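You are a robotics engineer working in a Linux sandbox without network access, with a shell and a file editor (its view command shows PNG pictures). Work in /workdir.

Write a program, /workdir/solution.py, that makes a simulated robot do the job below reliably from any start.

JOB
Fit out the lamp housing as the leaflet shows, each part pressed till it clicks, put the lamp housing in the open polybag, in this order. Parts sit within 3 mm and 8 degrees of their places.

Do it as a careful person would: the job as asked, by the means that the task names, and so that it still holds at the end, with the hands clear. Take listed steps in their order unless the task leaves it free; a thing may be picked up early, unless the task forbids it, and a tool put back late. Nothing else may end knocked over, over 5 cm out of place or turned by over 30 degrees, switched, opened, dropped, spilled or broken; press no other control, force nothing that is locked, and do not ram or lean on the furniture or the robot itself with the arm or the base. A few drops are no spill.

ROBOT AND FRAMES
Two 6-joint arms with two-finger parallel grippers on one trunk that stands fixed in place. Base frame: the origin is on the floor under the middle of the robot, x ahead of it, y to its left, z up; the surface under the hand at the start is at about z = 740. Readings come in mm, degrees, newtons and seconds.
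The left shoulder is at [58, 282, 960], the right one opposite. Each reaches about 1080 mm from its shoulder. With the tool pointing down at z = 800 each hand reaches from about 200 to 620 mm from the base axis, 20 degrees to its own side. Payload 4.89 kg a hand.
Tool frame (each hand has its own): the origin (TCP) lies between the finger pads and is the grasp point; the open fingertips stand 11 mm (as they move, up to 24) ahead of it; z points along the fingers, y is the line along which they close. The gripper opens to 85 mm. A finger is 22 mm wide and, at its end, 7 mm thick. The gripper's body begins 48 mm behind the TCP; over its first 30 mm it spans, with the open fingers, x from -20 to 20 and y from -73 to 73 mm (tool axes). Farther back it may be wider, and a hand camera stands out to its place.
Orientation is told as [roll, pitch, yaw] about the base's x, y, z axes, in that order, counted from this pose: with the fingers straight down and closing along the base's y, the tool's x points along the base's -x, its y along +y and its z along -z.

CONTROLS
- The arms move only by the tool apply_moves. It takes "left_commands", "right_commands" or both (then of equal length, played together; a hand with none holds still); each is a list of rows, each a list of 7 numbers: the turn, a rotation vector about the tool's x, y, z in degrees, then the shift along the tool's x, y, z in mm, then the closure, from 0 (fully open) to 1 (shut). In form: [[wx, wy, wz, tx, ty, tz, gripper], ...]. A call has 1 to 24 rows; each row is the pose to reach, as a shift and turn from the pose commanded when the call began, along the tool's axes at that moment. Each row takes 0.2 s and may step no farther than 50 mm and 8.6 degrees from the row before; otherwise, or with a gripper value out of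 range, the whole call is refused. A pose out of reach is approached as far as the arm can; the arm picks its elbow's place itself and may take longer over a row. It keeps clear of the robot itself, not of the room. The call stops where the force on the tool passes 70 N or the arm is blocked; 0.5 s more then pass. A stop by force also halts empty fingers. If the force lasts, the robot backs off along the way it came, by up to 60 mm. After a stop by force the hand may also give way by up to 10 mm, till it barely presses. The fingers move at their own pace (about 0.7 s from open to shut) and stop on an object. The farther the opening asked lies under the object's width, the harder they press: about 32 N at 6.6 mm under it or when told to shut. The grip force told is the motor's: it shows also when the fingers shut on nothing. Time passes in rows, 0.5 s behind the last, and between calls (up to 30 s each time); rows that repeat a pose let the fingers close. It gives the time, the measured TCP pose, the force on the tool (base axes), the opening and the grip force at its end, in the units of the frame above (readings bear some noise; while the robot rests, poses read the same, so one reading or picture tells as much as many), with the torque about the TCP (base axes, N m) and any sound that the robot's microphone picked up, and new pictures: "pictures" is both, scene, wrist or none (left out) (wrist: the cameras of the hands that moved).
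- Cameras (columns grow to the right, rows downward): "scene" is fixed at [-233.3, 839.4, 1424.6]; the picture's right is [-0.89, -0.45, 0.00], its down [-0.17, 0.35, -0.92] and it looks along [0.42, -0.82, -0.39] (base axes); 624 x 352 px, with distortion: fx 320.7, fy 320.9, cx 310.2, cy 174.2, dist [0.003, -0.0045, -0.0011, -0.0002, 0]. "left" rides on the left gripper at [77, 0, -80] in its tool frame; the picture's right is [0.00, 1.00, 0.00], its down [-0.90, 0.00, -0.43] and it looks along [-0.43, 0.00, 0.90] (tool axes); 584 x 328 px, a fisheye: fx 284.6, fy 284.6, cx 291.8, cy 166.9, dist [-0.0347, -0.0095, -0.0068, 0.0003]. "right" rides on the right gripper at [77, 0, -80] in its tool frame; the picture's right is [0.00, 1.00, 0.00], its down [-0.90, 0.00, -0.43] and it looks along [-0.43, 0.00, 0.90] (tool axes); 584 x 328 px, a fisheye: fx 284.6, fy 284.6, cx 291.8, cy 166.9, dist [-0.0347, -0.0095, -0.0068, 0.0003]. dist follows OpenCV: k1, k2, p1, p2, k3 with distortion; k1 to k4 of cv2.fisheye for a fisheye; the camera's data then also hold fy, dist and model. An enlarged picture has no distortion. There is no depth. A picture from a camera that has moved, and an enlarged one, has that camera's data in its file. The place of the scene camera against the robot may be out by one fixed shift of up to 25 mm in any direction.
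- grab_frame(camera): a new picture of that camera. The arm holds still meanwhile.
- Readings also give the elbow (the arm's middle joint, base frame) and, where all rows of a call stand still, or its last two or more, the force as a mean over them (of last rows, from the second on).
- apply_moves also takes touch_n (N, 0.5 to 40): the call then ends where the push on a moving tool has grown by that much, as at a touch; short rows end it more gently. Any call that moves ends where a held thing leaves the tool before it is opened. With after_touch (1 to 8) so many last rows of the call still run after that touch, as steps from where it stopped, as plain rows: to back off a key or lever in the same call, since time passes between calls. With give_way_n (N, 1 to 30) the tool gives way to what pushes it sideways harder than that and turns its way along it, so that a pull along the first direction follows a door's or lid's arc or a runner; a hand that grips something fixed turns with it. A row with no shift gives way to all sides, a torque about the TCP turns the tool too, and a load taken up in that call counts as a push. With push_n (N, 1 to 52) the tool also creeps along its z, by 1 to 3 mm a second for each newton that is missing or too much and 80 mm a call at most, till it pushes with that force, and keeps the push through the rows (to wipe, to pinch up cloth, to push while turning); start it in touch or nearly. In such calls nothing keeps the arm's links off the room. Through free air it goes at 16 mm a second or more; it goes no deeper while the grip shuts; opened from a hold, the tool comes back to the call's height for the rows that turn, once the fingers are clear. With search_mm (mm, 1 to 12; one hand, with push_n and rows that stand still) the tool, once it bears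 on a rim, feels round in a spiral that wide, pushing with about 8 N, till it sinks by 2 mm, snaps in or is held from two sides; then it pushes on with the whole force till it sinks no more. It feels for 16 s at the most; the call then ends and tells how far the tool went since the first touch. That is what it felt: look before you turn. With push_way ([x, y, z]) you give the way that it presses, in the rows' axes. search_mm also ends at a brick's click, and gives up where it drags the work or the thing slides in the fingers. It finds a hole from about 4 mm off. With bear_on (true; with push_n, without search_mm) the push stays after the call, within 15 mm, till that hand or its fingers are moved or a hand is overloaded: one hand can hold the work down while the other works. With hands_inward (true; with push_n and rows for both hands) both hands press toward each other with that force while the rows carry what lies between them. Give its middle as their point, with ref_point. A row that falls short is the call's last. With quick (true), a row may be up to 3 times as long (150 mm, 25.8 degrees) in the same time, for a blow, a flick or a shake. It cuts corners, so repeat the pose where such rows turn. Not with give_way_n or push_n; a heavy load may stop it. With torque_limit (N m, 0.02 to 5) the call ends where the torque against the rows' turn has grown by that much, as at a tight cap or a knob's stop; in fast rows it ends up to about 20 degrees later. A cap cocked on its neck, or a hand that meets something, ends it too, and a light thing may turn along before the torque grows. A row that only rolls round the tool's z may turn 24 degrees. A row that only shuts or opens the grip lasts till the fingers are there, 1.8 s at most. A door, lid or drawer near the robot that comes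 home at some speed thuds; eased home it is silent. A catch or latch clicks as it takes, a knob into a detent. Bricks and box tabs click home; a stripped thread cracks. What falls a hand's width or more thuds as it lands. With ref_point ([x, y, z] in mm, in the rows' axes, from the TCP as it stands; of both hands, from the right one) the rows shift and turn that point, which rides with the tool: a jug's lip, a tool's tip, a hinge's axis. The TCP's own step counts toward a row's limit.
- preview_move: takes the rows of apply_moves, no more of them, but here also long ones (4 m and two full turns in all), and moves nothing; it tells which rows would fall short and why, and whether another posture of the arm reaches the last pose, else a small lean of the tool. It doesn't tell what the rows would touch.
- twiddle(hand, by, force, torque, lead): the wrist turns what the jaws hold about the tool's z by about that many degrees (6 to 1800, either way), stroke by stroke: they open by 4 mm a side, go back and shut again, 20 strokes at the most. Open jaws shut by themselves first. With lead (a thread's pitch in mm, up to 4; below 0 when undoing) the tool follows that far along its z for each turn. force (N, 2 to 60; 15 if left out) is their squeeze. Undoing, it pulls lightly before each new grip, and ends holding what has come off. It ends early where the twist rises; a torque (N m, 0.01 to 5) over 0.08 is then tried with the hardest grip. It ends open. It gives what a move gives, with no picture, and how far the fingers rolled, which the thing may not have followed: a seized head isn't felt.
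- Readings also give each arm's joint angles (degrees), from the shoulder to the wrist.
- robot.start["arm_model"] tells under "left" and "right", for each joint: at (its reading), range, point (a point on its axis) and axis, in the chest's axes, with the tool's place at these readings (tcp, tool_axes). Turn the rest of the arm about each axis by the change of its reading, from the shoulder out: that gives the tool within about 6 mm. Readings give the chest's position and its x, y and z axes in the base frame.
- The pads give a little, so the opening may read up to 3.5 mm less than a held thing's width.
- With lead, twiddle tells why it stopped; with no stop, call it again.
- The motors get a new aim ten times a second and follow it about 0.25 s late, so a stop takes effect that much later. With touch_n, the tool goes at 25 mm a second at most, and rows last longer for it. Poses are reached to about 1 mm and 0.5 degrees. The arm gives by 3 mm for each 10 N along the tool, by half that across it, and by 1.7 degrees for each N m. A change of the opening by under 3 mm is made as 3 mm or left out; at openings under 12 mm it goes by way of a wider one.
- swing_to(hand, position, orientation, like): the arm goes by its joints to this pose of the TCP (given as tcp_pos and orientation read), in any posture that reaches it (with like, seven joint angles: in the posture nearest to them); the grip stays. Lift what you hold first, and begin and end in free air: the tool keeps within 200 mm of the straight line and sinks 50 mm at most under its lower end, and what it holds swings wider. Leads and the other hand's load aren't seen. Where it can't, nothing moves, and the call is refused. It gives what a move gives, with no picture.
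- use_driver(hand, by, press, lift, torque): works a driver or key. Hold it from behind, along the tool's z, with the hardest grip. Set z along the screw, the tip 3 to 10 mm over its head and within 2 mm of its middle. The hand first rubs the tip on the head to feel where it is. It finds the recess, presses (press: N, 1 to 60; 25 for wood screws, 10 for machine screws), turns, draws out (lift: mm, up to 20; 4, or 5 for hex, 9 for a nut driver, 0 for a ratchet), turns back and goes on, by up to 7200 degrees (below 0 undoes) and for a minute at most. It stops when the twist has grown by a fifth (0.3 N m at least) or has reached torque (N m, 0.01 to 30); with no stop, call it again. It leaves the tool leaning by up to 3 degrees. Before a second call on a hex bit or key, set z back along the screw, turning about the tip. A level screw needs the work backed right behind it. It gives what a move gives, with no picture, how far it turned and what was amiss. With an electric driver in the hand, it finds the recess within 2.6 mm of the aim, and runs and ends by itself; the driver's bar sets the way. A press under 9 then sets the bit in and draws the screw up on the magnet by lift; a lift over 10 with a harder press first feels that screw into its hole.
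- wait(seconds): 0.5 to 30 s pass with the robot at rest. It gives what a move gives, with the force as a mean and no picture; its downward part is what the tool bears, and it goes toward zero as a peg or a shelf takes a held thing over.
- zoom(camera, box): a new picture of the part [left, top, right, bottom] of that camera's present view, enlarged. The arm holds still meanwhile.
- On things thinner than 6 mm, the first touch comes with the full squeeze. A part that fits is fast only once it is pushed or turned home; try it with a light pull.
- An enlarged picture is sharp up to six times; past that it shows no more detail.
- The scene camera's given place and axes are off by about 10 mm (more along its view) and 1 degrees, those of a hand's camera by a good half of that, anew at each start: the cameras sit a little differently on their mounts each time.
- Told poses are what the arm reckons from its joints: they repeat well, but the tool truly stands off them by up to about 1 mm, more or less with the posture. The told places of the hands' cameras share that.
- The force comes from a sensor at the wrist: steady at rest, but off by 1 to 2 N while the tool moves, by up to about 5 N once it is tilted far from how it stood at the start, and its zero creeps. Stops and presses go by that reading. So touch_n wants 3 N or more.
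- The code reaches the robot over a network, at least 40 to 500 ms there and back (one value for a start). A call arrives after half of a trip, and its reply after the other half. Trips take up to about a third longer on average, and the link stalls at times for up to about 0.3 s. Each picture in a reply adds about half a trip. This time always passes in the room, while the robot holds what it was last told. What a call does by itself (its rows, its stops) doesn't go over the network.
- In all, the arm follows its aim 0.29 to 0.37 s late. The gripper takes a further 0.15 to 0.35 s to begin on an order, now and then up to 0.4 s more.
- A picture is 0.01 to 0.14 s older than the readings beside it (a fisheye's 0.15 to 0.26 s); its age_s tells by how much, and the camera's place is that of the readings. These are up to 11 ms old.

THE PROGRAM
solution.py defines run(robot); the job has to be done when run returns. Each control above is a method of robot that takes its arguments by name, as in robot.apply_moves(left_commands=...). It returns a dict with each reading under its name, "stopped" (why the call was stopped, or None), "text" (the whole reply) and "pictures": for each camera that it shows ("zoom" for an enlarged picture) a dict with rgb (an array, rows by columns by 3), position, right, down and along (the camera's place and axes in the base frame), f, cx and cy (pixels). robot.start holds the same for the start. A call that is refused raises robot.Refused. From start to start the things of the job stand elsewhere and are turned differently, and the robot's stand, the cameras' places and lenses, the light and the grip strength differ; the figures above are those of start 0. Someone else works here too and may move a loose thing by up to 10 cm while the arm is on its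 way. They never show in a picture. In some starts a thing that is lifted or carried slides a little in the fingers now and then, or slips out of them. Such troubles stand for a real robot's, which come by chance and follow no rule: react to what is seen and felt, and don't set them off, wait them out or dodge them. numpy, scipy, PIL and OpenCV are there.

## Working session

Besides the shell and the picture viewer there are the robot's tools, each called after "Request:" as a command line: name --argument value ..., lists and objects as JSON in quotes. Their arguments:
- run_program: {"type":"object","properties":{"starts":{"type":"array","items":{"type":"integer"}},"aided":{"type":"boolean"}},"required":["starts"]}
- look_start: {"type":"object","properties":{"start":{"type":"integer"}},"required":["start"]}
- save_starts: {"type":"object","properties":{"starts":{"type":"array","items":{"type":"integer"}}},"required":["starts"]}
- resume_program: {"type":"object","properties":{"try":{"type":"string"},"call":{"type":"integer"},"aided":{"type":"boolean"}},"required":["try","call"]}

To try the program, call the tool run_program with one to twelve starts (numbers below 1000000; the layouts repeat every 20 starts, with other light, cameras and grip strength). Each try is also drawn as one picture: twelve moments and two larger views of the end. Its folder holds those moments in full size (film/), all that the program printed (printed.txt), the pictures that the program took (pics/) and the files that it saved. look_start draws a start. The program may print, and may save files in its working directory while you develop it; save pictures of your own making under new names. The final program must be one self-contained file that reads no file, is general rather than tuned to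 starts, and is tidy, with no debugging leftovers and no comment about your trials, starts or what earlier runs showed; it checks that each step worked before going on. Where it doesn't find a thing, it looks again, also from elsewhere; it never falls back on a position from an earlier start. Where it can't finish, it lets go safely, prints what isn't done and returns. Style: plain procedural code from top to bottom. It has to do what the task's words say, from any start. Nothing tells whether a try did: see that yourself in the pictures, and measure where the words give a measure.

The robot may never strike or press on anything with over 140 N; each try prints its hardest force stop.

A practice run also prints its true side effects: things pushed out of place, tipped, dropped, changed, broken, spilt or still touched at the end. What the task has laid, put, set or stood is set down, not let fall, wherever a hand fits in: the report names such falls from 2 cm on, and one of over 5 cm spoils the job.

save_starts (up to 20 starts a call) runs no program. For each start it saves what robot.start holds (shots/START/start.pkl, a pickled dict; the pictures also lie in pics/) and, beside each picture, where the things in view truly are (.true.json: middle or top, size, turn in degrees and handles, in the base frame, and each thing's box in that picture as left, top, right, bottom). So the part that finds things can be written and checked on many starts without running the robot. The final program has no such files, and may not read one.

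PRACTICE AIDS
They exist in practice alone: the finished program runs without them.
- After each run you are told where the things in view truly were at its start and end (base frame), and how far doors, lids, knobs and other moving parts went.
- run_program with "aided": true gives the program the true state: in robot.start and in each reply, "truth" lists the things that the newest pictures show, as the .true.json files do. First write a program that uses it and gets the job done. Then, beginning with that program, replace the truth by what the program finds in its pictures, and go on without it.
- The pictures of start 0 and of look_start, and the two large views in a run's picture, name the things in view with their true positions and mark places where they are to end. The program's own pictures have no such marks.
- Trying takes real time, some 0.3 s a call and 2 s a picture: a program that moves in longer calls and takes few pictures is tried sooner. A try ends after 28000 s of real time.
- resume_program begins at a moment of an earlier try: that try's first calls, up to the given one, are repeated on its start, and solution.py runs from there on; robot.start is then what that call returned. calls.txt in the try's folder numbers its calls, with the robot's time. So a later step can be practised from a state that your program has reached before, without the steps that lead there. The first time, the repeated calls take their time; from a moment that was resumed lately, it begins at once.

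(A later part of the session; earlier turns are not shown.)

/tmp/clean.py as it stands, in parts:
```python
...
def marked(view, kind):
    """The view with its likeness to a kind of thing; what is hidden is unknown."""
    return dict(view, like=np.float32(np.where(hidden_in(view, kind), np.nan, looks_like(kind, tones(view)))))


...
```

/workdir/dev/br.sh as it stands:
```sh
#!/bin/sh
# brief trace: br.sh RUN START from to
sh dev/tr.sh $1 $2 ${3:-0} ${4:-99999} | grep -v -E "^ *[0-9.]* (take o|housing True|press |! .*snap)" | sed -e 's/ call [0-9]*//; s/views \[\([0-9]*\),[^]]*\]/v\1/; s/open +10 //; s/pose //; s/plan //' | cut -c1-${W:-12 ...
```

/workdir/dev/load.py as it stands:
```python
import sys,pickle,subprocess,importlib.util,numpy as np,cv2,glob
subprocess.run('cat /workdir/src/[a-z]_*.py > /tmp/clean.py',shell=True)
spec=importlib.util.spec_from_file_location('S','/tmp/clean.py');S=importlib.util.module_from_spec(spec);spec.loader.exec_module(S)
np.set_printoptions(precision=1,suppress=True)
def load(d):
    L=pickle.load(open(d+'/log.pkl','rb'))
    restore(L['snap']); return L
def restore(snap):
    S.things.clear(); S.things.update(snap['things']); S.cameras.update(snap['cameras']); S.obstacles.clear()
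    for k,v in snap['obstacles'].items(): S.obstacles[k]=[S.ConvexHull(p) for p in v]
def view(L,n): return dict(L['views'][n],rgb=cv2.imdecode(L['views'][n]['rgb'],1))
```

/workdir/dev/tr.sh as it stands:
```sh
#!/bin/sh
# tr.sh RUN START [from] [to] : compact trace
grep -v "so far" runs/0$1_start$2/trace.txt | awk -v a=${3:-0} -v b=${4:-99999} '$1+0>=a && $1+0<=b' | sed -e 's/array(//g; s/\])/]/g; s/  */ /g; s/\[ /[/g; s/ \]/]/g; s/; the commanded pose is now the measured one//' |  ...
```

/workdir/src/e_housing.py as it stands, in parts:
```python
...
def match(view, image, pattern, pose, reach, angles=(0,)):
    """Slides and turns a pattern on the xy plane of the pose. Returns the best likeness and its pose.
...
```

Request:
run_program --starts '[146,147,148,149,150,151,152,153,154,155,156,157]'

```text
start 146: the program ran to its end; ended at 843 s after 461 calls; force stops 0; side effects: none; picture: runs/046_start146/film.png
truly, at the start (base frame, mm): spring clip middle [766.0, 134.0, 747.0], turned -88.0 degrees; cable grommet middle [531.0, 83.0, 749.0], turned -95.0 degrees; terminal block middle [757.0, 91.0, 748.0], turned 8.0 degrees; terminal cover middle [707.0, 327.0, 751.0], turned 157.0 degrees; lamp driver middle [557.0, 6.0, 751.0], turned -55.0 degrees; lamp housing middle [712.0, -50.0, 802.0], turned -90.0 degrees; open polybag middle [712.0, -340.0, 779.0]
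truly, at the end (base frame, mm): spring clip middle [709.0, -414.0, 765.0], turned -90.0 degrees; spring clip middle [709.0, -260.0, 765.0], turned 91.0 degrees; cable grommet middle [709.0, -337.0, 783.0], turned -29.0 degrees; terminal block middle [675.0, -337.0, 789.0], turned -90.0 degrees; terminal cover middle [675.0, -337.0, 792.0], turned -90.0 degrees; lamp driver middle [742.0, -337.0, 792.0], turned -90.0 degrees; lamp housing middle [709.0, -337.0, 772.0], turned -90.0 degrees; open polybag middle [712.0, -340.0, 778.0]

start 147: the program ran to its end; ended at 757 s after 373 calls; force stops 0; side effects: none; picture: runs/046_start147/film.png
truly, at the start (base frame, mm): spring clip middle [677.0, 437.0, 747.0], turned -104.0 degrees; spring clip middle [781.0, 193.0, 747.0], turned 69.0 degrees; cable grommet middle [769.0, 236.0, 749.0], turned 3.0 degrees; terminal block middle [584.0, 34.0, 748.0], turned -179.0 degrees; terminal cover middle [747.0, 372.0, 751.0], turned 93.0 degrees; lamp driver middle [837.0, 92.0, 751.0], turned 91.0 degrees; lamp housing middle [712.0, 50.0, 802.0], turned -90.0 degrees; open polybag middle [712.0, -240.0, 779.0]
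truly, at the end (base frame, mm): spring clip middle [716.0, -314.0, 765.0], turned -90.0 degrees; spring clip middle [716.0, -160.0, 765.0], turned 90.0 degrees; cable grommet middle [716.0, -237.0, 783.0], turned 141.0 degrees; terminal block middle [682.0, -237.0, 789.0], turned -90.0 degrees; terminal cover middle [682.0, -237.0, 792.0], turned 90.0 degrees; lamp driver middle [749.0, -237.0, 792.0], turned -90.0 degrees; lamp housing middle [716.0, -237.0, 772.0], turned -90.0 degrees; open polybag middle [712.0, -240.0, 778.0]

start 148: the program ran to its end; ended at 926 s after 437 calls; force stops 0; side effects: none; picture: runs/046_start148/film.png
truly, at the start (base frame, mm): spring clip middle [498.0, 319.0, 747.0], turned 147.0 degrees; spring clip middle [669.0, 187.0, 747.0], turned 70.0 degrees; cable grommet middle [582.0, 258.0, 749.0], turned 36.0 degrees; terminal block middle [713.0, 238.0, 748.0], turned -12.0 degrees; terminal cover middle [831.0, 291.0, 751.0], turned 52.0 degrees; lamp driver middle [487.0, 36.0, 751.0], turned 77.0 degrees; lamp housing middle [612.0, -50.0, 802.0], turned -90.0 degrees; open polybag middle [612.0, -340.0, 779.0]
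truly, at the end (base frame, mm): spring clip middle [612.0, -414.0, 765.0], turned -90.0 degrees; spring clip middle [613.0, -260.0, 765.0], turned 89.0 degrees; cable grommet middle [612.0, -337.0, 783.0], turned 177.0 degrees; terminal block middle [578.0, -337.0, 789.0], turned 89.0 degrees; terminal cover middle [578.0, -337.0, 792.0], turned 89.0 degrees; lamp driver middle [645.0, -337.0, 792.0], turned -90.0 degrees; lamp housing middle [612.0, -337.0, 772.0], turned -90.0 degrees; open polybag middle [612.0, -340.0, 778.0]

start 149: the program ran to its end; ended at 753 s after 339 calls; force stops 0; side effects: none; picture: runs/046_start149/film.png
truly, at the start (base frame, mm): spring clip middle [719.0, 360.0, 747.0], turned -45.0 degrees; spring clip middle [613.0, 388.0, 747.0], turned -87.0 degrees; cable grommet middle [842.0, 224.0, 749.0], turned -176.0 degrees; terminal block middle [803.0, 171.0, 748.0], turned -21.0 degrees; terminal cover middle [536.0, 271.0, 751.0], turned -57.0 degrees; lamp driver middle [651.0, 186.0, 751.0], turned 39.0 degrees; lamp housing middle [712.0, 50.0, 802.0], turned -90.0 degrees; open polybag middle [712.0, -240.0, 779.0]
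truly, at the end (base frame, mm): spring clip middle [716.0, -167.0, 765.0], turned 89.0 degrees; spring clip middle [717.0, -321.0, 765.0], turned -90.0 degrees; cable grommet middle [716.0, -244.0, 783.0], turned -35.0 degrees; terminal block middle [682.0, -244.0, 789.0], turned 90.0 degrees; terminal cover middle [682.0, -244.0, 792.0], turned -90.0 degrees; lamp driver middle [749.0, -243.0, 792.0], turned -90.0 degrees; lamp housing middle [716.0, -244.0, 772.0], turned -90.0 degrees; open polybag middle [712.0, -240.0, 778.0]

start 150: the program ran to its end; ended at 805 s after 399 calls; force stops 0; side effects: none; picture: runs/046_start150/film.png
truly, at the start (base frame, mm): spring clip middle [857.0, 65.0, 747.0], turned -165.0 degrees; spring clip middle [572.0, 307.0, 748.0], turned 36.0 degrees; cable grommet middle [773.0, 322.0, 749.0], turned 28.0 degrees; terminal block middle [656.0, 363.0, 748.0], turned -87.0 degrees; terminal cover middle [766.0, 184.0, 751.0], turned -106.0 degrees; lamp driver middle [557.0, 103.0, 751.0], turned 78.0 degrees; lamp housing middle [712.0, 0.0, 802.0], turned -90.0 degrees; open polybag middle [712.0, -290.0, 779.0]
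truly, at the end (base frame, mm): spring clip middle [711.0, -364.0, 765.0], turned -89.0 degrees; spring clip middle [711.0, -210.0, 765.0], turned 89.0 degrees; cable grommet middle [711.0, -287.0, 783.0], turned 89.0 degrees; terminal block middle [677.0, -287.0, 789.0], turned -90.0 degrees; terminal cover middle [677.0, -287.0, 792.0], turned -90.0 degrees; lamp driver middle [744.0, -287.0, 792.0], turned -90.0 degrees; lamp housing middle [711.0, -287.0, 772.0], turned -90.0 degrees; open polybag middle [712.0, -290.0, 778.0]

start 151: the program ran to its end; ended at 741 s after 417 calls; force stops 0; side effects: none; picture: runs/046_start151/film.png
truly, at the start (base frame, mm): spring clip middle [711.0, 401.0, 747.0], turned 14.0 degrees; spring clip middle [563.0, 389.0, 743.0], turned -83.0 degrees; cable grommet middle [747.0, 320.0, 749.0], turned 126.0 degrees; terminal block middle [544.0, 448.0, 748.0], turned 152.0 degrees; terminal cover middle [724.0, 259.0, 751.0], turned -166.0 degrees; lamp driver middle [763.0, 523.0, 751.0], turned -27.0 degrees; lamp housing middle [712.0, 100.0, 802.0], turned -90.0 degrees; open polybag middle [712.0, -190.0, 779.0]
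truly, at the end (base frame, mm): spring clip middle [716.0, -114.0, 765.0], turned 90.0 degrees; spring clip middle [717.0, -268.0, 765.0], turned -89.0 degrees; cable grommet middle [717.0, -191.0, 783.0], turned 135.0 degrees; terminal block middle [683.0, -191.0, 789.0], turned 90.0 degrees; terminal cover middle [683.0, -191.0, 792.0], turned -89.0 degrees; lamp driver middle [750.0, -190.0, 792.0], turned -90.0 degrees; lamp housing middle [717.0, -191.0, 772.0], turned -90.0 degrees; open polybag middle [712.0, -190.0, 778.0]

start 152: the program ran to its end; ended at 782 s after 330 calls; force stops 0; side effects: none; picture: runs/046_start152/film.png
truly, at the start (base frame, mm): spring clip middle [716.0, 443.0, 747.0], turned -87.0 degrees; spring clip middle [374.0, 306.0, 747.0], turned 178.0 degrees; cable grommet middle [554.0, 214.0, 749.0], turned 139.0 degrees; terminal block middle [636.0, 207.0, 748.0], turned 136.0 degrees; terminal cover middle [617.0, 313.0, 751.0], turned -146.0 degrees; lamp driver middle [558.0, 463.0, 751.0], turned 95.0 degrees; lamp housing middle [562.0, 50.0, 802.0], turned -90.0 degrees; open polybag middle [562.0, -240.0, 779.0]; leaflet middle [852.0, 165.0, 873.0], turned -84.0 degrees
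truly, at the end (base frame, mm): spring clip middle [565.0, -160.0, 765.0], turned 90.0 degrees; spring clip middle [566.0, -314.0, 765.0], turned -89.0 degrees; cable grommet middle [566.0, -237.0, 783.0], turned -154.0 degrees; terminal block middle [532.0, -237.0, 789.0], turned -89.0 degrees; terminal cover middle [532.0, -237.0, 792.0], turned -89.0 degrees; lamp driver middle [599.0, -236.0, 792.0], turned -90.0 degrees; lamp housing middle [566.0, -237.0, 772.0], turned -90.0 degrees; open polybag middle [562.0, -240.0, 778.0]

start 153: the program ran to its end; ended at 761 s after 377 calls; force stops 0; side effects: none; picture: runs/046_start153/film.png
truly, at the start (base frame, mm): spring clip middle [612.0, 384.0, 747.0], turned -113.0 degrees; spring clip middle [642.0, 210.0, 747.0], turned -16.0 degrees; cable grommet middle [433.0, 214.0, 749.0], turned -65.0 degrees; terminal block middle [499.0, 13.0, 748.0], turned -40.0 degrees; terminal cover middle [629.0, 318.0, 751.0], turned 102.0 degrees; lamp driver middle [723.0, 199.0, 751.0], turned -161.0 degrees; lamp housing middle [612.0, 50.0, 802.0], turned -90.0 degrees; open polybag middle [612.0, -240.0, 779.0]
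truly, at the end (base frame, mm): spring clip middle [617.0, -315.0, 765.0], turned -90.0 degrees; spring clip middle [617.0, -161.0, 765.0], turned 90.0 degrees; cable grommet middle [617.0, -238.0, 783.0], turned -9.0 degrees; terminal block middle [583.0, -238.0, 789.0], turned -90.0 degrees; terminal cover middle [583.0, -238.0, 792.0], turned 91.0 degrees; lamp driver middle [650.0, -238.0, 792.0], turned -90.0 degrees; lamp housing middle [617.0, -238.0, 772.0], turned -90.0 degrees; open polybag middle [612.0, -240.0, 778.0]

start 154: the program ran to its end; ended at 692 s after 355 calls; force stops 0; side effects: none; picture: runs/046_start154/film.png
truly, at the start (base frame, mm): spring clip middle [865.0, 58.0, 747.0], turned -43.0 degrees; spring clip middle [539.0, 235.0, 745.0], turned 131.0 degrees; cable grommet middle [892.0, 158.0, 749.0], turned 9.0 degrees; terminal block middle [615.0, 39.0, 748.0], turned -36.0 degrees; terminal cover middle [677.0, 85.0, 751.0], turned 143.0 degrees; lamp driver middle [755.0, 142.0, 751.0], turned -76.0 degrees; lamp housing middle [662.0, -100.0, 802.0], turned -90.0 degrees; open polybag middle [662.0, -390.0, 779.0]
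truly, at the end (base frame, mm): spring clip middle [660.0, -311.0, 765.0], turned 88.0 degrees; spring clip middle [659.0, -465.0, 765.0], turned -90.0 degrees; cable grommet middle [659.0, -388.0, 783.0], turned 119.0 degrees; terminal block middle [625.0, -388.0, 789.0], turned 89.0 degrees; terminal cover middle [625.0, -388.0, 792.0], turned 90.0 degrees; lamp driver middle [692.0, -388.0, 792.0], turned -90.0 degrees; lamp housing middle [659.0, -388.0, 772.0], turned -90.0 degrees; open polybag middle [662.0, -390.0, 778.0]

start 155: the program ran to its end; ended at 1146 s after 572 calls; force stops 0; side effects: none; picture: runs/046_start155/film.png
truly, at the start (base frame, mm): spring clip middle [581.0, 343.0, 755.0], turned 159.0 degrees; spring clip middle [568.0, 505.0, 747.0], turned 0.0 degrees; cable grommet middle [877.0, 220.0, 749.0], turned -176.0 degrees; terminal block middle [839.0, 417.0, 748.0], turned -173.0 degrees; terminal cover middle [716.0, 464.0, 751.0], turned 124.0 degrees; lamp driver middle [847.0, 8.0, 751.0], turned 84.0 degrees; lamp housing middle [712.0, 100.0, 802.0], turned -90.0 degrees; open polybag middle [712.0, -190.0, 779.0]
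truly, at the end (base frame, mm): spring clip middle [717.0, -269.0, 765.0], turned -89.0 degrees; spring clip middle [716.0, -115.0, 765.0], turned 90.0 degrees; cable grommet middle [716.0, -192.0, 783.0], turned -78.0 degrees; terminal block middle [682.0, -192.0, 789.0], turned -90.0 degrees; terminal cover middle [682.0, -192.0, 792.0], turned 90.0 degrees; lamp driver middle [749.0, -192.0, 792.0], turned -90.0 degrees; lamp housing middle [716.0, -192.0, 772.0], turned -90.0 degrees; open polybag middle [712.0, -190.0, 778.0]

start 156: the program ran to its end; ended at 885 s after 442 calls; force stops 0; side effects: none; picture: runs/046_start156/film.png
truly, at the start (base frame, mm): spring clip middle [639.0, 313.0, 747.0], turned -18.0 degrees; spring clip middle [678.0, 257.0, 747.0], turned -157.0 degrees; cable grommet middle [640.0, 106.0, 749.0], turned -129.0 degrees; terminal block middle [521.0, 71.0, 748.0], turned 137.0 degrees; terminal cover middle [779.0, 366.0, 751.0], turned 121.0 degrees; lamp driver middle [699.0, 405.0, 751.0], turned -157.0 degrees; lamp housing middle [662.0, -50.0, 802.0], turned -90.0 degrees; open polybag middle [662.0, -340.0, 779.0]
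truly, at the end (base frame, mm): spring clip middle [660.0, -414.0, 765.0], turned -90.0 degrees; spring clip middle [660.0, -260.0, 765.0], turned 90.0 degrees; cable grommet middle [660.0, -337.0, 783.0], turned 123.0 degrees; terminal block middle [626.0, -337.0, 789.0], turned 90.0 degrees; terminal cover middle [626.0, -337.0, 792.0], turned 90.0 degrees; lamp driver middle [693.0, -337.0, 792.0], turned -90.0 degrees; lamp housing middle [660.0, -337.0, 772.0], turned -90.0 degrees; open polybag middle [662.0, -340.0, 778.0]

start 157: the program ran to its end; ended at 769 s after 350 calls; force stops 0; side effects: none; picture: runs/046_start157/film.png
truly, at the start (base frame, mm): spring clip middle [490.0, 112.0, 751.0], turned 126.0 degrees; spring clip middle [759.0, 174.0, 747.0], turned -47.0 degrees; cable grommet middle [452.0, -125.0, 749.0], turned 59.0 degrees; terminal block middle [671.0, 155.0, 748.0], turned -112.0 degrees; terminal cover middle [793.0, 292.0, 751.0], turned 4.0 degrees; lamp driver middle [697.0, 67.0, 751.0], turned -32.0 degrees; lamp housing middle [612.0, -100.0, 802.0], turned -90.0 degrees; open polybag middle [612.0, -390.0, 779.0]
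truly, at the end (base frame, mm): spring clip middle [610.0, -463.0, 765.0], turned -90.0 degrees; spring clip middle [611.0, -309.0, 765.0], turned 89.0 degrees; cable grommet middle [610.0, -386.0, 783.0], turned 76.0 degrees; terminal block middle [576.0, -385.0, 789.0], turned -91.0 degrees; terminal cover middle [576.0, -385.0, 792.0], turned 90.0 degrees; lamp driver middle [643.0, -386.0, 792.0], turned -91.0 degrees; lamp housing middle [610.0, -386.0, 772.0], turned -91.0 degrees; open polybag middle [612.0, -390.0, 778.0]
```

```bash
cd /workdir && cat > dev/t42.py <<'E'
import glob,re,sys,numpy as np
for f in sorted(sum([glob.glob('runs/0%s_start*/trace.txt'%r) for r in sys.argv[1:]],[])):
    T=open(f).read(); m=re.search(r"'housing': \(\[([-\d.]+), ([-\d.]+)\]",T)
    H=np.array(m.groups(),float); kind=None; ev=[]; took=0
    for l in T.split('\n'):
        k=re.match(r"\s*[\d.]+ pose (\w+) ",l)
        if k: kind=k.group(1)
        if ' bag 0' in l and kind: kind='housing'
        if ' take o' in l: took=float(l.split()[0])
        if 'left the tool' in l:
            p=np.array(re.search(r"! \w+ \[([^\]]*)\]",l).group(1).split(),float)
            ev.append('slip:%s(r%d,z%d,t%.0f)'%(kind,np.linalg.norm(p[:2]-H),p[2]-740,float(l.split()[0])-took)); slip=True
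        elif 'thud' in l: ev.append('thud')
        if 'PRESS FAILED' in l: ev.append('pressfail:'+kind)
        elif 'SEAT FAILED' in l and not (ev and (ev[-1].startswith(('slip','pressfail','thud')))): ev.append('seatfail:'+kind)
        if 'NOT THERE' in l: ev.append('moved:'+kind)
        elif 'TAKE FAILED' in l and not (ev and ev[-1].startswith(('moved','slip'))): ev.append('takefail:'+kind)
        for w in ('SPREAD','STRAY','NO PLAN','NO VIEWPOINT','RISK','pop','blocked','housing False','search housing'):
            if w in l: ev.append(w)
        h=re.search(r'housing True \[\s*([-\d.]+)\s+([-\d.]+)',l)
        if h and np.hypot(*map(float,h.groups()))>4 and kind!='housing': ev.append('shift%.0f'%np.hypot(*map(float,h.groups())))
    print(f[5:-10].replace('_start',':'),*ev)
E
python3 dev/t42.py 43 44 46 | cut -c1-230
```

```text
043:112 slip:clip(r304,z81,t4)
043:120 slip:clip(r250,z149,t5) slip:clip(r222,z115,t3)
043:124 seatfail:cover
043:125 moved:clip
043:126 slip:clip(r258,z70,t49) slip:cover(r183,z136,t3)
043:127 slip:clip(r177,z149,t2) slip:cover(r290,z119,t2)
043:128 RISK
043:129 slip:clip(r339,z80,t3) slip:clip(r277,z150,t4) slip:clip(r294,z69,t2)
043:130 slip:clip(r150,z80,t2)
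043:131
043:133 slip:clip(r290,z79,t2)
043:134 slip:housing(r39,z177,t112)
044:132 slip:clip(r377,z35,t8) moved:block
044:135 slip:clip(r373,z115,t4) SPREAD slip:clip(r215,z150,t3) SPREAD slip:block(r231,z127,t3) slip:cover(r177,z135,t3) slip:housing(r54,z201,t131)
044:136 pressfail:clip
044:137 moved:clip
044:138 slip:clip(r94,z115,t71) SPREAD
044:139 moved:clip
044:140 shift4
044:141
044:142
044:143 moved:clip
044:144
044:145
046:146
046:147
046:148 slip:clip(r196,z81,t6)
046:149
046:150 slip:block(r183,z118,t3)
046:151
046:152
046:153 slip:clip(r189,z65,t2)
046:154 moved:clip
046:155 slip:clip(r200,z83,t4) slip:clip(r140,z149,t3) slip:clip(r8,z203,t10) SPREAD
046:156
046:157 moved:cover
```

Request:
run_program --starts '[158,159,160,161,162,163,164,165,166,167,168,169]'

```text
start 158: the program ran to its end; ended at 758 s after 397 calls; force stops 0; side effects: none; picture: runs/047_start158/film.png
truly, at the start (base frame, mm): spring clip middle [545.0, 286.0, 745.0], turned -56.0 degrees; spring clip middle [759.0, 148.0, 747.0], turned -7.0 degrees; cable grommet middle [645.0, 284.0, 749.0], turned 16.0 degrees; terminal block middle [703.0, 315.0, 748.0], turned -79.0 degrees; terminal cover middle [518.0, -49.0, 751.0], turned -58.0 degrees; lamp driver middle [664.0, 131.0, 751.0], turned 103.0 degrees; lamp housing middle [662.0, -50.0, 802.0], turned -90.0 degrees; open polybag middle [662.0, -340.0, 779.0]
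truly, at the end (base frame, mm): spring clip middle [660.0, -414.0, 765.0], turned -89.0 degrees; spring clip middle [660.0, -260.0, 765.0], turned 89.0 degrees; cable grommet middle [660.0, -337.0, 783.0], turned 100.0 degrees; terminal block middle [626.0, -337.0, 789.0], turned -90.0 degrees; terminal cover middle [626.0, -337.0, 792.0], turned -90.0 degrees; lamp driver middle [693.0, -337.0, 792.0], turned -90.0 degrees; lamp housing middle [660.0, -337.0, 772.0], turned -90.0 degrees; open polybag middle [662.0, -340.0, 778.0]

start 159: the program ran to its end; ended at 1299 s after 613 calls; force stops 0; side effects: none; picture: runs/047_start159/film.png
truly, at the start (base frame, mm): spring clip middle [491.0, 37.0, 747.0], turned -12.0 degrees; spring clip middle [672.0, 286.0, 747.0], turned 146.0 degrees; cable grommet middle [721.0, 125.0, 749.0], turned -177.0 degrees; terminal block middle [804.0, 388.0, 748.0], turned -42.0 degrees; terminal cover middle [660.0, 187.0, 751.0], turned -140.0 degrees; lamp driver middle [730.0, 286.0, 751.0], turned 92.0 degrees; lamp housing middle [662.0, 0.0, 802.0], turned -90.0 degrees; open polybag middle [662.0, -290.0, 779.0]
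truly, at the end (base frame, mm): spring clip middle [668.0, -210.0, 765.0], turned 91.0 degrees; spring clip middle [669.0, -364.0, 765.0], turned -90.0 degrees; cable grommet middle [669.0, -287.0, 783.0], turned -101.0 degrees; terminal block middle [635.0, -287.0, 789.0], turned 90.0 degrees; terminal cover middle [635.0, -287.0, 792.0], turned -90.0 degrees; lamp driver middle [702.0, -287.0, 792.0], turned -90.0 degrees; lamp housing middle [669.0, -287.0, 772.0], turned -90.0 degrees; open polybag middle [662.0, -290.0, 778.0]

start 160: the program ran to its end; ended at 718 s after 337 calls; force stops 0; side effects: none; picture: runs/047_start160/film.png
truly, at the start (base frame, mm): spring clip middle [637.0, 334.0, 747.0], turned -128.0 degrees; spring clip middle [560.0, 12.0, 747.0], turned -160.0 degrees; cable grommet middle [842.0, 173.0, 749.0], turned -3.0 degrees; terminal block middle [537.0, 101.0, 748.0], turned 16.0 degrees; terminal cover middle [748.0, 328.0, 751.0], turned 179.0 degrees; lamp driver middle [784.0, 206.0, 751.0], turned -82.0 degrees; lamp housing middle [712.0, 0.0, 802.0], turned -90.0 degrees; open polybag middle [712.0, -290.0, 779.0]
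truly, at the end (base frame, mm): spring clip middle [710.0, -365.0, 765.0], turned -90.0 degrees; spring clip middle [710.0, -211.0, 765.0], turned 90.0 degrees; cable grommet middle [710.0, -288.0, 783.0], turned 80.0 degrees; terminal block middle [676.0, -288.0, 789.0], turned 90.0 degrees; terminal cover middle [676.0, -288.0, 792.0], turned 90.0 degrees; lamp driver middle [743.0, -288.0, 792.0], turned -90.0 degrees; lamp housing middle [710.0, -288.0, 772.0], turned -90.0 degrees; open polybag middle [712.0, -290.0, 778.0]

start 161: the program ran to its end; ended at 2114 s after 1051 calls; force stops 0; side effects: none; picture: runs/047_start161/film.png
truly, at the start (base frame, mm): spring clip middle [902.0, 322.0, 747.0], turned 16.0 degrees; spring clip middle [632.0, 4.0, 747.0], turned -157.0 degrees; cable grommet middle [867.0, -59.0, 749.0], turned 52.0 degrees; terminal block middle [833.0, 240.0, 748.0], turned 48.0 degrees; terminal cover middle [871.0, 53.0, 751.0], turned -121.0 degrees; lamp driver middle [939.0, 137.0, 751.0], turned 124.0 degrees; lamp housing middle [762.0, -100.0, 802.0], turned -90.0 degrees; open polybag middle [762.0, -390.0, 779.0]
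truly, at the end (base frame, mm): spring clip middle [763.0, -23.0, 794.0], turned 89.0 degrees; spring clip middle [763.0, -177.0, 794.0], turned -89.0 degrees; cable grommet middle [763.0, -99.0, 814.0], turned 41.0 degrees; terminal block middle [745.0, 231.0, 748.0], turned 180.0 degrees; terminal cover middle [725.0, 330.0, 751.0], turned 0.0 degrees; lamp driver middle [771.0, 106.0, 751.0], turned 180.0 degrees; lamp housing middle [763.0, -100.0, 802.0], turned -90.0 degrees; open polybag middle [762.0, -390.0, 779.0]
Not done: fitting the grommet, fitting the block, fitting the cover, fitting the driver, bagging the housing

start 162: the program ran to its end; ended at 671 s after 332 calls; force stops 0; side effects: none; picture: runs/047_start162/film.png
truly, at the start (base frame, mm): spring clip middle [614.0, 205.0, 747.0], turned -99.0 degrees; spring clip middle [461.0, 227.0, 747.0], turned -113.0 degrees; cable grommet middle [682.0, 386.0, 749.0], turned 147.0 degrees; terminal block middle [479.0, 98.0, 748.0], turned 4.0 degrees; terminal cover middle [573.0, 473.0, 751.0], turned 172.0 degrees; lamp driver middle [689.0, 229.0, 751.0], turned -91.0 degrees; lamp housing middle [612.0, 50.0, 802.0], turned -90.0 degrees; open polybag middle [612.0, -240.0, 779.0]
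truly, at the end (base frame, mm): spring clip middle [615.0, -314.0, 765.0], turned -91.0 degrees; spring clip middle [615.0, -160.0, 765.0], turned 90.0 degrees; cable grommet middle [615.0, -237.0, 783.0], turned -112.0 degrees; terminal block middle [581.0, -237.0, 789.0], turned 90.0 degrees; terminal cover middle [581.0, -237.0, 792.0], turned -90.0 degrees; lamp driver middle [648.0, -236.0, 792.0], turned -90.0 degrees; lamp housing middle [615.0, -237.0, 772.0], turned -90.0 degrees; open polybag middle [612.0, -240.0, 778.0]

start 163: the program ran to its end; ended at 725 s after 364 calls; force stops 0; side effects: none; picture: runs/047_start163/film.png
truly, at the start (base frame, mm): spring clip middle [596.0, 356.0, 755.0], turned -171.0 degrees; spring clip middle [746.0, 267.0, 747.0], turned 132.0 degrees; cable grommet middle [574.0, 410.0, 749.0], turned -34.0 degrees; terminal block middle [545.0, 188.0, 748.0], turned 9.0 degrees; terminal cover middle [750.0, 200.0, 751.0], turned 38.0 degrees; lamp driver middle [681.0, 441.0, 751.0], turned 153.0 degrees; lamp housing middle [712.0, 50.0, 802.0], turned -90.0 degrees; open polybag middle [712.0, -240.0, 779.0]
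truly, at the end (base frame, mm): spring clip middle [713.0, -314.0, 765.0], turned -90.0 degrees; spring clip middle [712.0, -160.0, 765.0], turned 90.0 degrees; cable grommet middle [712.0, -237.0, 783.0], turned -36.0 degrees; terminal block middle [678.0, -237.0, 789.0], turned -90.0 degrees; terminal cover middle [678.0, -237.0, 792.0], turned 90.0 degrees; lamp driver middle [745.0, -237.0, 792.0], turned -90.0 degrees; lamp housing middle [712.0, -237.0, 772.0], turned -90.0 degrees; open polybag middle [712.0, -240.0, 778.0]

start 164: the program ran to its end; ended at 633 s after 336 calls; force stops 0; side effects: none; picture: runs/047_start164/film.png
truly, at the start (base frame, mm): spring clip middle [619.0, 307.0, 755.0], turned 153.0 degrees; spring clip middle [699.0, 328.0, 747.0], turned 15.0 degrees; cable grommet middle [893.0, 392.0, 749.0], turned -12.0 degrees; terminal block middle [590.0, 125.0, 748.0], turned -136.0 degrees; terminal cover middle [725.0, 411.0, 751.0], turned -28.0 degrees; lamp driver middle [714.0, 225.0, 751.0], turned 151.0 degrees; lamp housing middle [712.0, 50.0, 802.0], turned -90.0 degrees; open polybag middle [712.0, -240.0, 779.0]
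truly, at the end (base frame, mm): spring clip middle [715.0, -314.0, 765.0], turned -89.0 degrees; spring clip middle [714.0, -160.0, 765.0], turned 90.0 degrees; cable grommet middle [715.0, -237.0, 783.0], turned 54.0 degrees; terminal block middle [681.0, -237.0, 789.0], turned -89.0 degrees; terminal cover middle [681.0, -237.0, 792.0], turned -90.0 degrees; lamp driver middle [748.0, -237.0, 792.0], turned -90.0 degrees; lamp housing middle [715.0, -237.0, 772.0], turned -90.0 degrees; open polybag middle [712.0, -240.0, 778.0]

start 165: the program ran to its end; ended at 938 s after 439 calls; force stops 0; side effects: none; picture: runs/047_start165/film.png
truly, at the start (base frame, mm): spring clip middle [387.0, 367.0, 747.0], turned 2.0 degrees; spring clip middle [793.0, 390.0, 747.0], turned 36.0 degrees; cable grommet middle [658.0, 229.0, 749.0], turned 75.0 degrees; terminal block middle [659.0, 425.0, 748.0], turned 8.0 degrees; terminal cover middle [601.0, 290.0, 751.0], turned -168.0 degrees; lamp driver middle [408.0, 113.0, 751.0], turned -30.0 degrees; lamp housing middle [562.0, 100.0, 802.0], turned -90.0 degrees; open polybag middle [562.0, -190.0, 779.0]; leaflet middle [813.0, 69.0, 873.0], turned -96.0 degrees
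truly, at the end (base frame, mm): spring clip middle [559.0, -116.0, 765.0], turned 90.0 degrees; spring clip middle [559.0, -270.0, 765.0], turned -90.0 degrees; cable grommet middle [559.0, -193.0, 783.0], turned 146.0 degrees; terminal block middle [525.0, -193.0, 789.0], turned 90.0 degrees; terminal cover middle [525.0, -193.0, 792.0], turned -90.0 degrees; lamp driver middle [592.0, -193.0, 792.0], turned -90.0 degrees; lamp housing middle [559.0, -193.0, 772.0], turned -90.0 degrees; open polybag middle [562.0, -190.0, 778.0]

start 166: the program ran to its end; ended at 1915 s after 889 calls; force stops 0; side effects: none; picture: runs/047_start166/film.png
truly, at the start (base frame, mm): spring clip middle [876.0, 76.0, 747.0], turned -75.0 degrees; spring clip middle [766.0, 134.0, 747.0], turned -88.0 degrees; cable grommet middle [531.0, 83.0, 749.0], turned -95.0 degrees; terminal block middle [757.0, 91.0, 748.0], turned 8.0 degrees; terminal cover middle [707.0, 327.0, 751.0], turned 157.0 degrees; lamp driver middle [557.0, 6.0, 751.0], turned -55.0 degrees; lamp housing middle [712.0, -50.0, 802.0], turned -90.0 degrees; open polybag middle [712.0, -340.0, 779.0]
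truly, at the end (base frame, mm): spring clip middle [709.0, -415.0, 765.0], turned -90.0 degrees; spring clip middle [710.0, -261.0, 765.0], turned 90.0 degrees; cable grommet middle [710.0, -338.0, 783.0], turned -73.0 degrees; terminal block middle [676.0, -337.0, 789.0], turned -90.0 degrees; terminal cover middle [676.0, -337.0, 792.0], turned -90.0 degrees; lamp driver middle [743.0, -338.0, 792.0], turned -90.0 degrees; lamp housing middle [710.0, -338.0, 772.0], turned -90.0 degrees; open polybag middle [712.0, -340.0, 778.0]

start 167: the program ran to its end; ended at 919 s after 383 calls; force stops 0; side effects: none; picture: runs/047_start167/film.png
truly, at the start (base frame, mm): spring clip middle [677.0, 437.0, 747.0], turned -104.0 degrees; spring clip middle [781.0, 193.0, 747.0], turned 69.0 degrees; cable grommet middle [769.0, 236.0, 749.0], turned 3.0 degrees; terminal block middle [584.0, 34.0, 748.0], turned -179.0 degrees; terminal cover middle [747.0, 372.0, 751.0], turned 93.0 degrees; lamp driver middle [837.0, 92.0, 751.0], turned 91.0 degrees; lamp housing middle [712.0, 50.0, 802.0], turned -90.0 degrees; open polybag middle [712.0, -240.0, 779.0]
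truly, at the end (base frame, mm): spring clip middle [719.0, -316.0, 765.0], turned -90.0 degrees; spring clip middle [719.0, -162.0, 765.0], turned 90.0 degrees; cable grommet middle [719.0, -239.0, 783.0], turned -171.0 degrees; terminal block middle [685.0, -239.0, 789.0], turned 90.0 degrees; terminal cover middle [685.0, -239.0, 792.0], turned 90.0 degrees; lamp driver middle [752.0, -239.0, 792.0], turned -90.0 degrees; lamp housing middle [719.0, -239.0, 772.0], turned -90.0 degrees; open polybag middle [712.0, -240.0, 778.0]

start 168: the program ran to its end; ended at 675 s after 341 calls; force stops 0; side effects: none; picture: runs/047_start168/film.png
truly, at the start (base frame, mm): spring clip middle [498.0, 319.0, 747.0], turned 147.0 degrees; spring clip middle [669.0, 187.0, 747.0], turned 70.0 degrees; cable grommet middle [582.0, 258.0, 749.0], turned 36.0 degrees; terminal block middle [713.0, 238.0, 748.0], turned -12.0 degrees; terminal cover middle [831.0, 290.0, 751.0], turned 52.0 degrees; lamp driver middle [487.0, 36.0, 751.0], turned 77.0 degrees; lamp housing middle [612.0, -50.0, 802.0], turned -90.0 degrees; open polybag middle [612.0, -340.0, 779.0]
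truly, at the end (base frame, mm): spring clip middle [616.0, -258.0, 765.0], turned 89.0 degrees; spring clip middle [615.0, -412.0, 765.0], turned -90.0 degrees; cable grommet middle [615.0, -335.0, 783.0], turned -159.0 degrees; terminal block middle [581.0, -335.0, 789.0], turned -90.0 degrees; terminal cover middle [581.0, -335.0, 792.0], turned 89.0 degrees; lamp driver middle [648.0, -335.0, 792.0], turned -90.0 degrees; lamp housing middle [615.0, -335.0, 772.0], turned -90.0 degrees; open polybag middle [612.0, -340.0, 778.0]

start 169: the program ran to its end; ended at 789 s after 337 calls; force stops 0; side effects: none; picture: runs/047_start169/film.png
truly, at the start (base frame, mm): spring clip middle [719.0, 360.0, 747.0], turned -45.0 degrees; spring clip middle [614.0, 388.0, 747.0], turned -87.0 degrees; cable grommet middle [842.0, 223.0, 749.0], turned -176.0 degrees; terminal block middle [803.0, 171.0, 748.0], turned -21.0 degrees; terminal cover middle [536.0, 271.0, 751.0], turned -57.0 degrees; lamp driver middle [651.0, 186.0, 751.0], turned 39.0 degrees; lamp housing middle [712.0, 50.0, 802.0], turned -90.0 degrees; open polybag middle [712.0, -240.0, 779.0]
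truly, at the end (base frame, mm): spring clip middle [715.0, -159.0, 765.0], turned 90.0 degrees; spring clip middle [715.0, -313.0, 765.0], turned -89.0 degrees; cable grommet middle [715.0, -236.0, 783.0], turned -92.0 degrees; terminal block middle [681.0, -236.0, 789.0], turned -90.0 degrees; terminal cover middle [681.0, -236.0, 792.0], turned -90.0 degrees; lamp driver middle [748.0, -236.0, 792.0], turned -90.0 degrees; lamp housing middle [715.0, -236.0, 772.0], turned -90.0 degrees; open polybag middle [712.0, -240.0, 778.0]
```

```bash
cd /workdir; python3 dev/t42.py 47 | cut -c1-230
```

```text
047:158
047:159 slip:clip(r287,z81,t4) SPREAD moved:clip slip:clip(r122,z149,t10)
047:160
047:161 slip:clip(r415,z65,t3) pop seatfail:grommet NO VIEWPOINT NO VIEWPOINT SPREAD NO VIEWPOINT SPREAD NO VIEWPOINT SPREAD slip:grommet(r408,z65,t5) SPREAD NO VIEWPOINT SPREAD SPREAD NO VIEWPOINT SPREAD SPREAD SPREAD SPREAD NO V
047:162
047:163
047:164
047:165 moved:block
047:166 moved:clip SPREAD takefail:grommet SPREAD takefail:block SPREAD takefail:block SPREAD SPREAD RISK takefail:block RISK SPREAD takefail:block SPREAD takefail:block SPREAD takefail:block SPREAD
047:167
047:168
047:169
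```

```bash
cd /workdir && W=190 sh dev/tr.sh 47 161 440 720 | grep -v "NO VIEW" | head -30; grep -m2 "NO VIEW" runs/047_start161/trace.txt | sed 's/  */ /g'; echo; W=150 sh dev/br.sh 47 166 330 1750 | grep -v "deck clear" | head -64
```

```text
 447.4 ! right [763.5 -99.3 834.6] F [-3.7, -1.7, 26.9] o 18.0 ['heard: snap']
 448.4 press [0.6 0.1 -1.2] F [-0.6, -0.6, 13.5]
 450.9 ! right [763.3 -99.3 835.5] F [-0.3, 0.3, 0.4] o 27.6 ['heard: pop']
 452.6 SEAT FAILED
 455.9 housing True [-0.3 0.] -0.1 views [53]
 458.0 deck clear view 54
 478.0 housing True [0.2 0.3] 0.1 views [56, 57]
 481.5 deck clear view 58
 515.3 housing True [-0. -0.4] 0.0 views [68]
 520.0 deck clear view 69
 563.4 SPREAD [874. 53.] view 79 left width 40 cost -0.71 at [870. 45.] to [772. 105.]
 579.7 take o 31.6 grip N 37.1 missed [-0.3 0. 0.7] call 289
 [0.6 -0.5 0.] 
 608.2 housing True [-0.2 0.2] -0.1 views [82, 83]
 610.8 deck clear view 84
 631.6 pose grommet left 0.56 ([779.4, 114.7, 749.6], [77., 0., 64.], -25) views [86, 87, 88] call 313
 641.9 housing True [0.3 -0.2] 0.1 views [89, 90]
 644.5 deck clear view 91
 661.5 housing True [-0. 0.3] -0.0 views [93, 94]
 664.1 deck clear view 95
 706.9 SPREAD [944. 136.] view 105 left width 43 cost -0.59 at [930. 158.] to [747. 205.]
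 512.7 NO VIEWPOINT ('right', array([834.7, -98.5, 747. ]), 220, 0, 56, True)
 550.4 NO VIEWPOINT ('right', array([834.7, -98.9, 747. ]), 220, 0, 56, True)

 [0.5 0.4 0.4] 4N
 399.4 grommet left 0.96 ([531. , 83.1, 749.3], [0., 0., 100.], 67) v48
 399.4 left cost 0.0 close x tilt 0 SEAT 0
 [0.1 0.5 1.3] 4N
 563.6 SPREAD [583. 155.] view 76 left width 9 cost -1.21 at [583. 160.] to [697. 156.]
 583.2 TAKE FAILED o 18.8 grip N 0.1 missed [0. 0. 0.]
 617.4 block left 0.76 ([756.9, 91. , 748.], [-0., 0., 100.], 8) v81
 699.8 SPREAD [587. 180.] view 98 left width 5 cost -1.26 at [581. 212.] to [697. 156.]
 719.0 TAKE FAILED o 14.9 grip N 0.0 missed [0. 0. 0.]
 753.9 block left 0.81 ([756.6, 90.9, 748.], [0., -0., 100.], -172) v103
 794.0 SPREAD [938. 259.] view 112 left width 15 cost -0.66 at [951. 285.] to [697. 156.]
 813.5 TAKE FAILED o 24.8 grip N 0.1 missed [0. 0. 0.]
 855.0 block left 0.80 ([756.9, 90.7, 748.], [-0., 0., 100.], 8) v118
 941.9 SPREAD [615. 126.] view 137 None
 972.6 block left 0.75 ([756.9, 90.8, 748.], [-0., 0., 100.], 8) v141
1015.3 SPREAD [816. -193.] view 151 right width 17 cost -0.14 at [816. -194.] to [697. 156.]
1022.0 RISK 140 right [400. -462. 1140.] [400. -462. 1140.] [816. -194. 808.] room 8 at 68/74 reach 36 cpu 1.5
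1044.5 TAKE FAILED o 26.7 grip N 0.2 missed [0. 0. 0.]
1044.5 RISK 108 right [816. -195. 811.] [816. -195. 1010.] [858. -188. 954.] room 7 at 3/39 reach -12 cpu 0.4
1109.8 block left 0.10 ([584.9, 132.9, 763.], [-100., 0., -0.], 141) v162
1115.3 SPREAD [582. 140.] view 165 left width 3 cost -1.00 at [580. 164.] to [697. 156.]
1134.7 TAKE FAILED o 12.9 grip N 0.1 missed [0. 0. 0.]
1190.7 block left 0.20 ([623.4, 260.5, 756.], [-0., 0., 100.], 0) v173
1221.3 block left 0.72 ([718. , 321.1, 748.], [0., -0., -100.], 67) v179
1226.0 SPREAD [888. 372.] view 182 left width 24 cost -0.67 at [894. 389.] to [697. 156.]
1246.0 TAKE FAILED o 34.0 grip N 0.1 missed [0. 0. 0.]
1336.9 SPREAD [587. 169.] view 201 left width 11 cost -1.19 at [584. 164.] to [697. 156.]
1356.7 TAKE FAILED o 20.8 grip N 0.1 missed [0. 0. 0.]
1393.4 block left 0.81 ([756.9, 90.8, 748.], [0., 0., 100.], 8) v207
1434.7 SPREAD [759. 92.] view 217 left width 22 cost -0.90 at [757. 91.] to [722. 156.]
 [-0.4 -0.5 0.3] 
1508.7 block left 0.83 ([723.8, 156.3, 748.], [-0., 0., 100.], 0) v223
1508.7 left cost 0.0 close x tilt 0 SEAT 0
 [0.2 -0.1 1.2] 6N
1579.7 cover left 0.98 ([707.2, 327.1, 751.], [-0., 0., 100.], -23) v229
1579.7 left cost 0.0 close x tilt 0 SEAT 0
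 [-0.1 -0.2 3.7] 8N [0.9 -0. 3.5] 6N [-1.2 -0.4 3.8] 7N [-0.1 0.9 3.6] 6N [-0. -1.4 7.5] 6N [0.8 -0.3 3.5] 7N
1742.2 driver left 0.99 ([556.4, 5.2, 751.], [-0., -0., 100.], -55) v235
1742.2 left cost 0.0 close x tilt 0 SEAT 0
```

```bash
cd /workdir && grep -l "pop" runs/*/trace.txt | tr '\n' ' '; grep -h -B2 "heard: pop\|, pop" runs/0[23]*/trace.txt | sed 's/  */ /g' | cut -c1-150 | tail -12; cat > dev/t43.py <<'E'
from load import *
L=load('runs/047_start166'); rows=[]
e=[e for e in L['events'] if e[0]=='pose' and e[1]=='block'][0]; restore(e[6])
vs=[view(L,n) for n in e[2]]
for v in vs: v.pop('like',None); v.pop('tones',None)
ms=[S.marked(v,'block') for v in vs]
a=np.hstack([v['rgb'] for v in vs]); b=np.hstack([np.uint8(np.nan_to_num(m['like'],nan=.3)*255) for m in ms])
L2=load('runs/047_start161'); c=np.hstack([view(L2,n)['rgb'] for n in (52,53,54)])
cv2.imwrite('v/m.png',cv2.resize(np.vstack([a,np.dstack([b]*3),c])[...,::-1],None,fx=.5,fy=.5,interpolation=cv2.INTER_AREA)); print(e[6]['cameras']['left']['bench hue']*100)
E
python3 dev/t43.py
```

```text
runs/021_start48/trace.txt runs/047_start161/trace.txt  666.2 ! right [647. -50.7 838.6] F [-0.4, 0.4, -1.9] o 66.1 ['heard: snap']
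 666.2 lower [ 0.5 -0.3 2.8] F [-0.4, 0.4, -1.9] touch
 684.8 ! right [646.7 -50.8 833.9] F [-0.3, 0.2, 1.4] o 66.1 ['heard: pop']
[-55.1   1.9]
```

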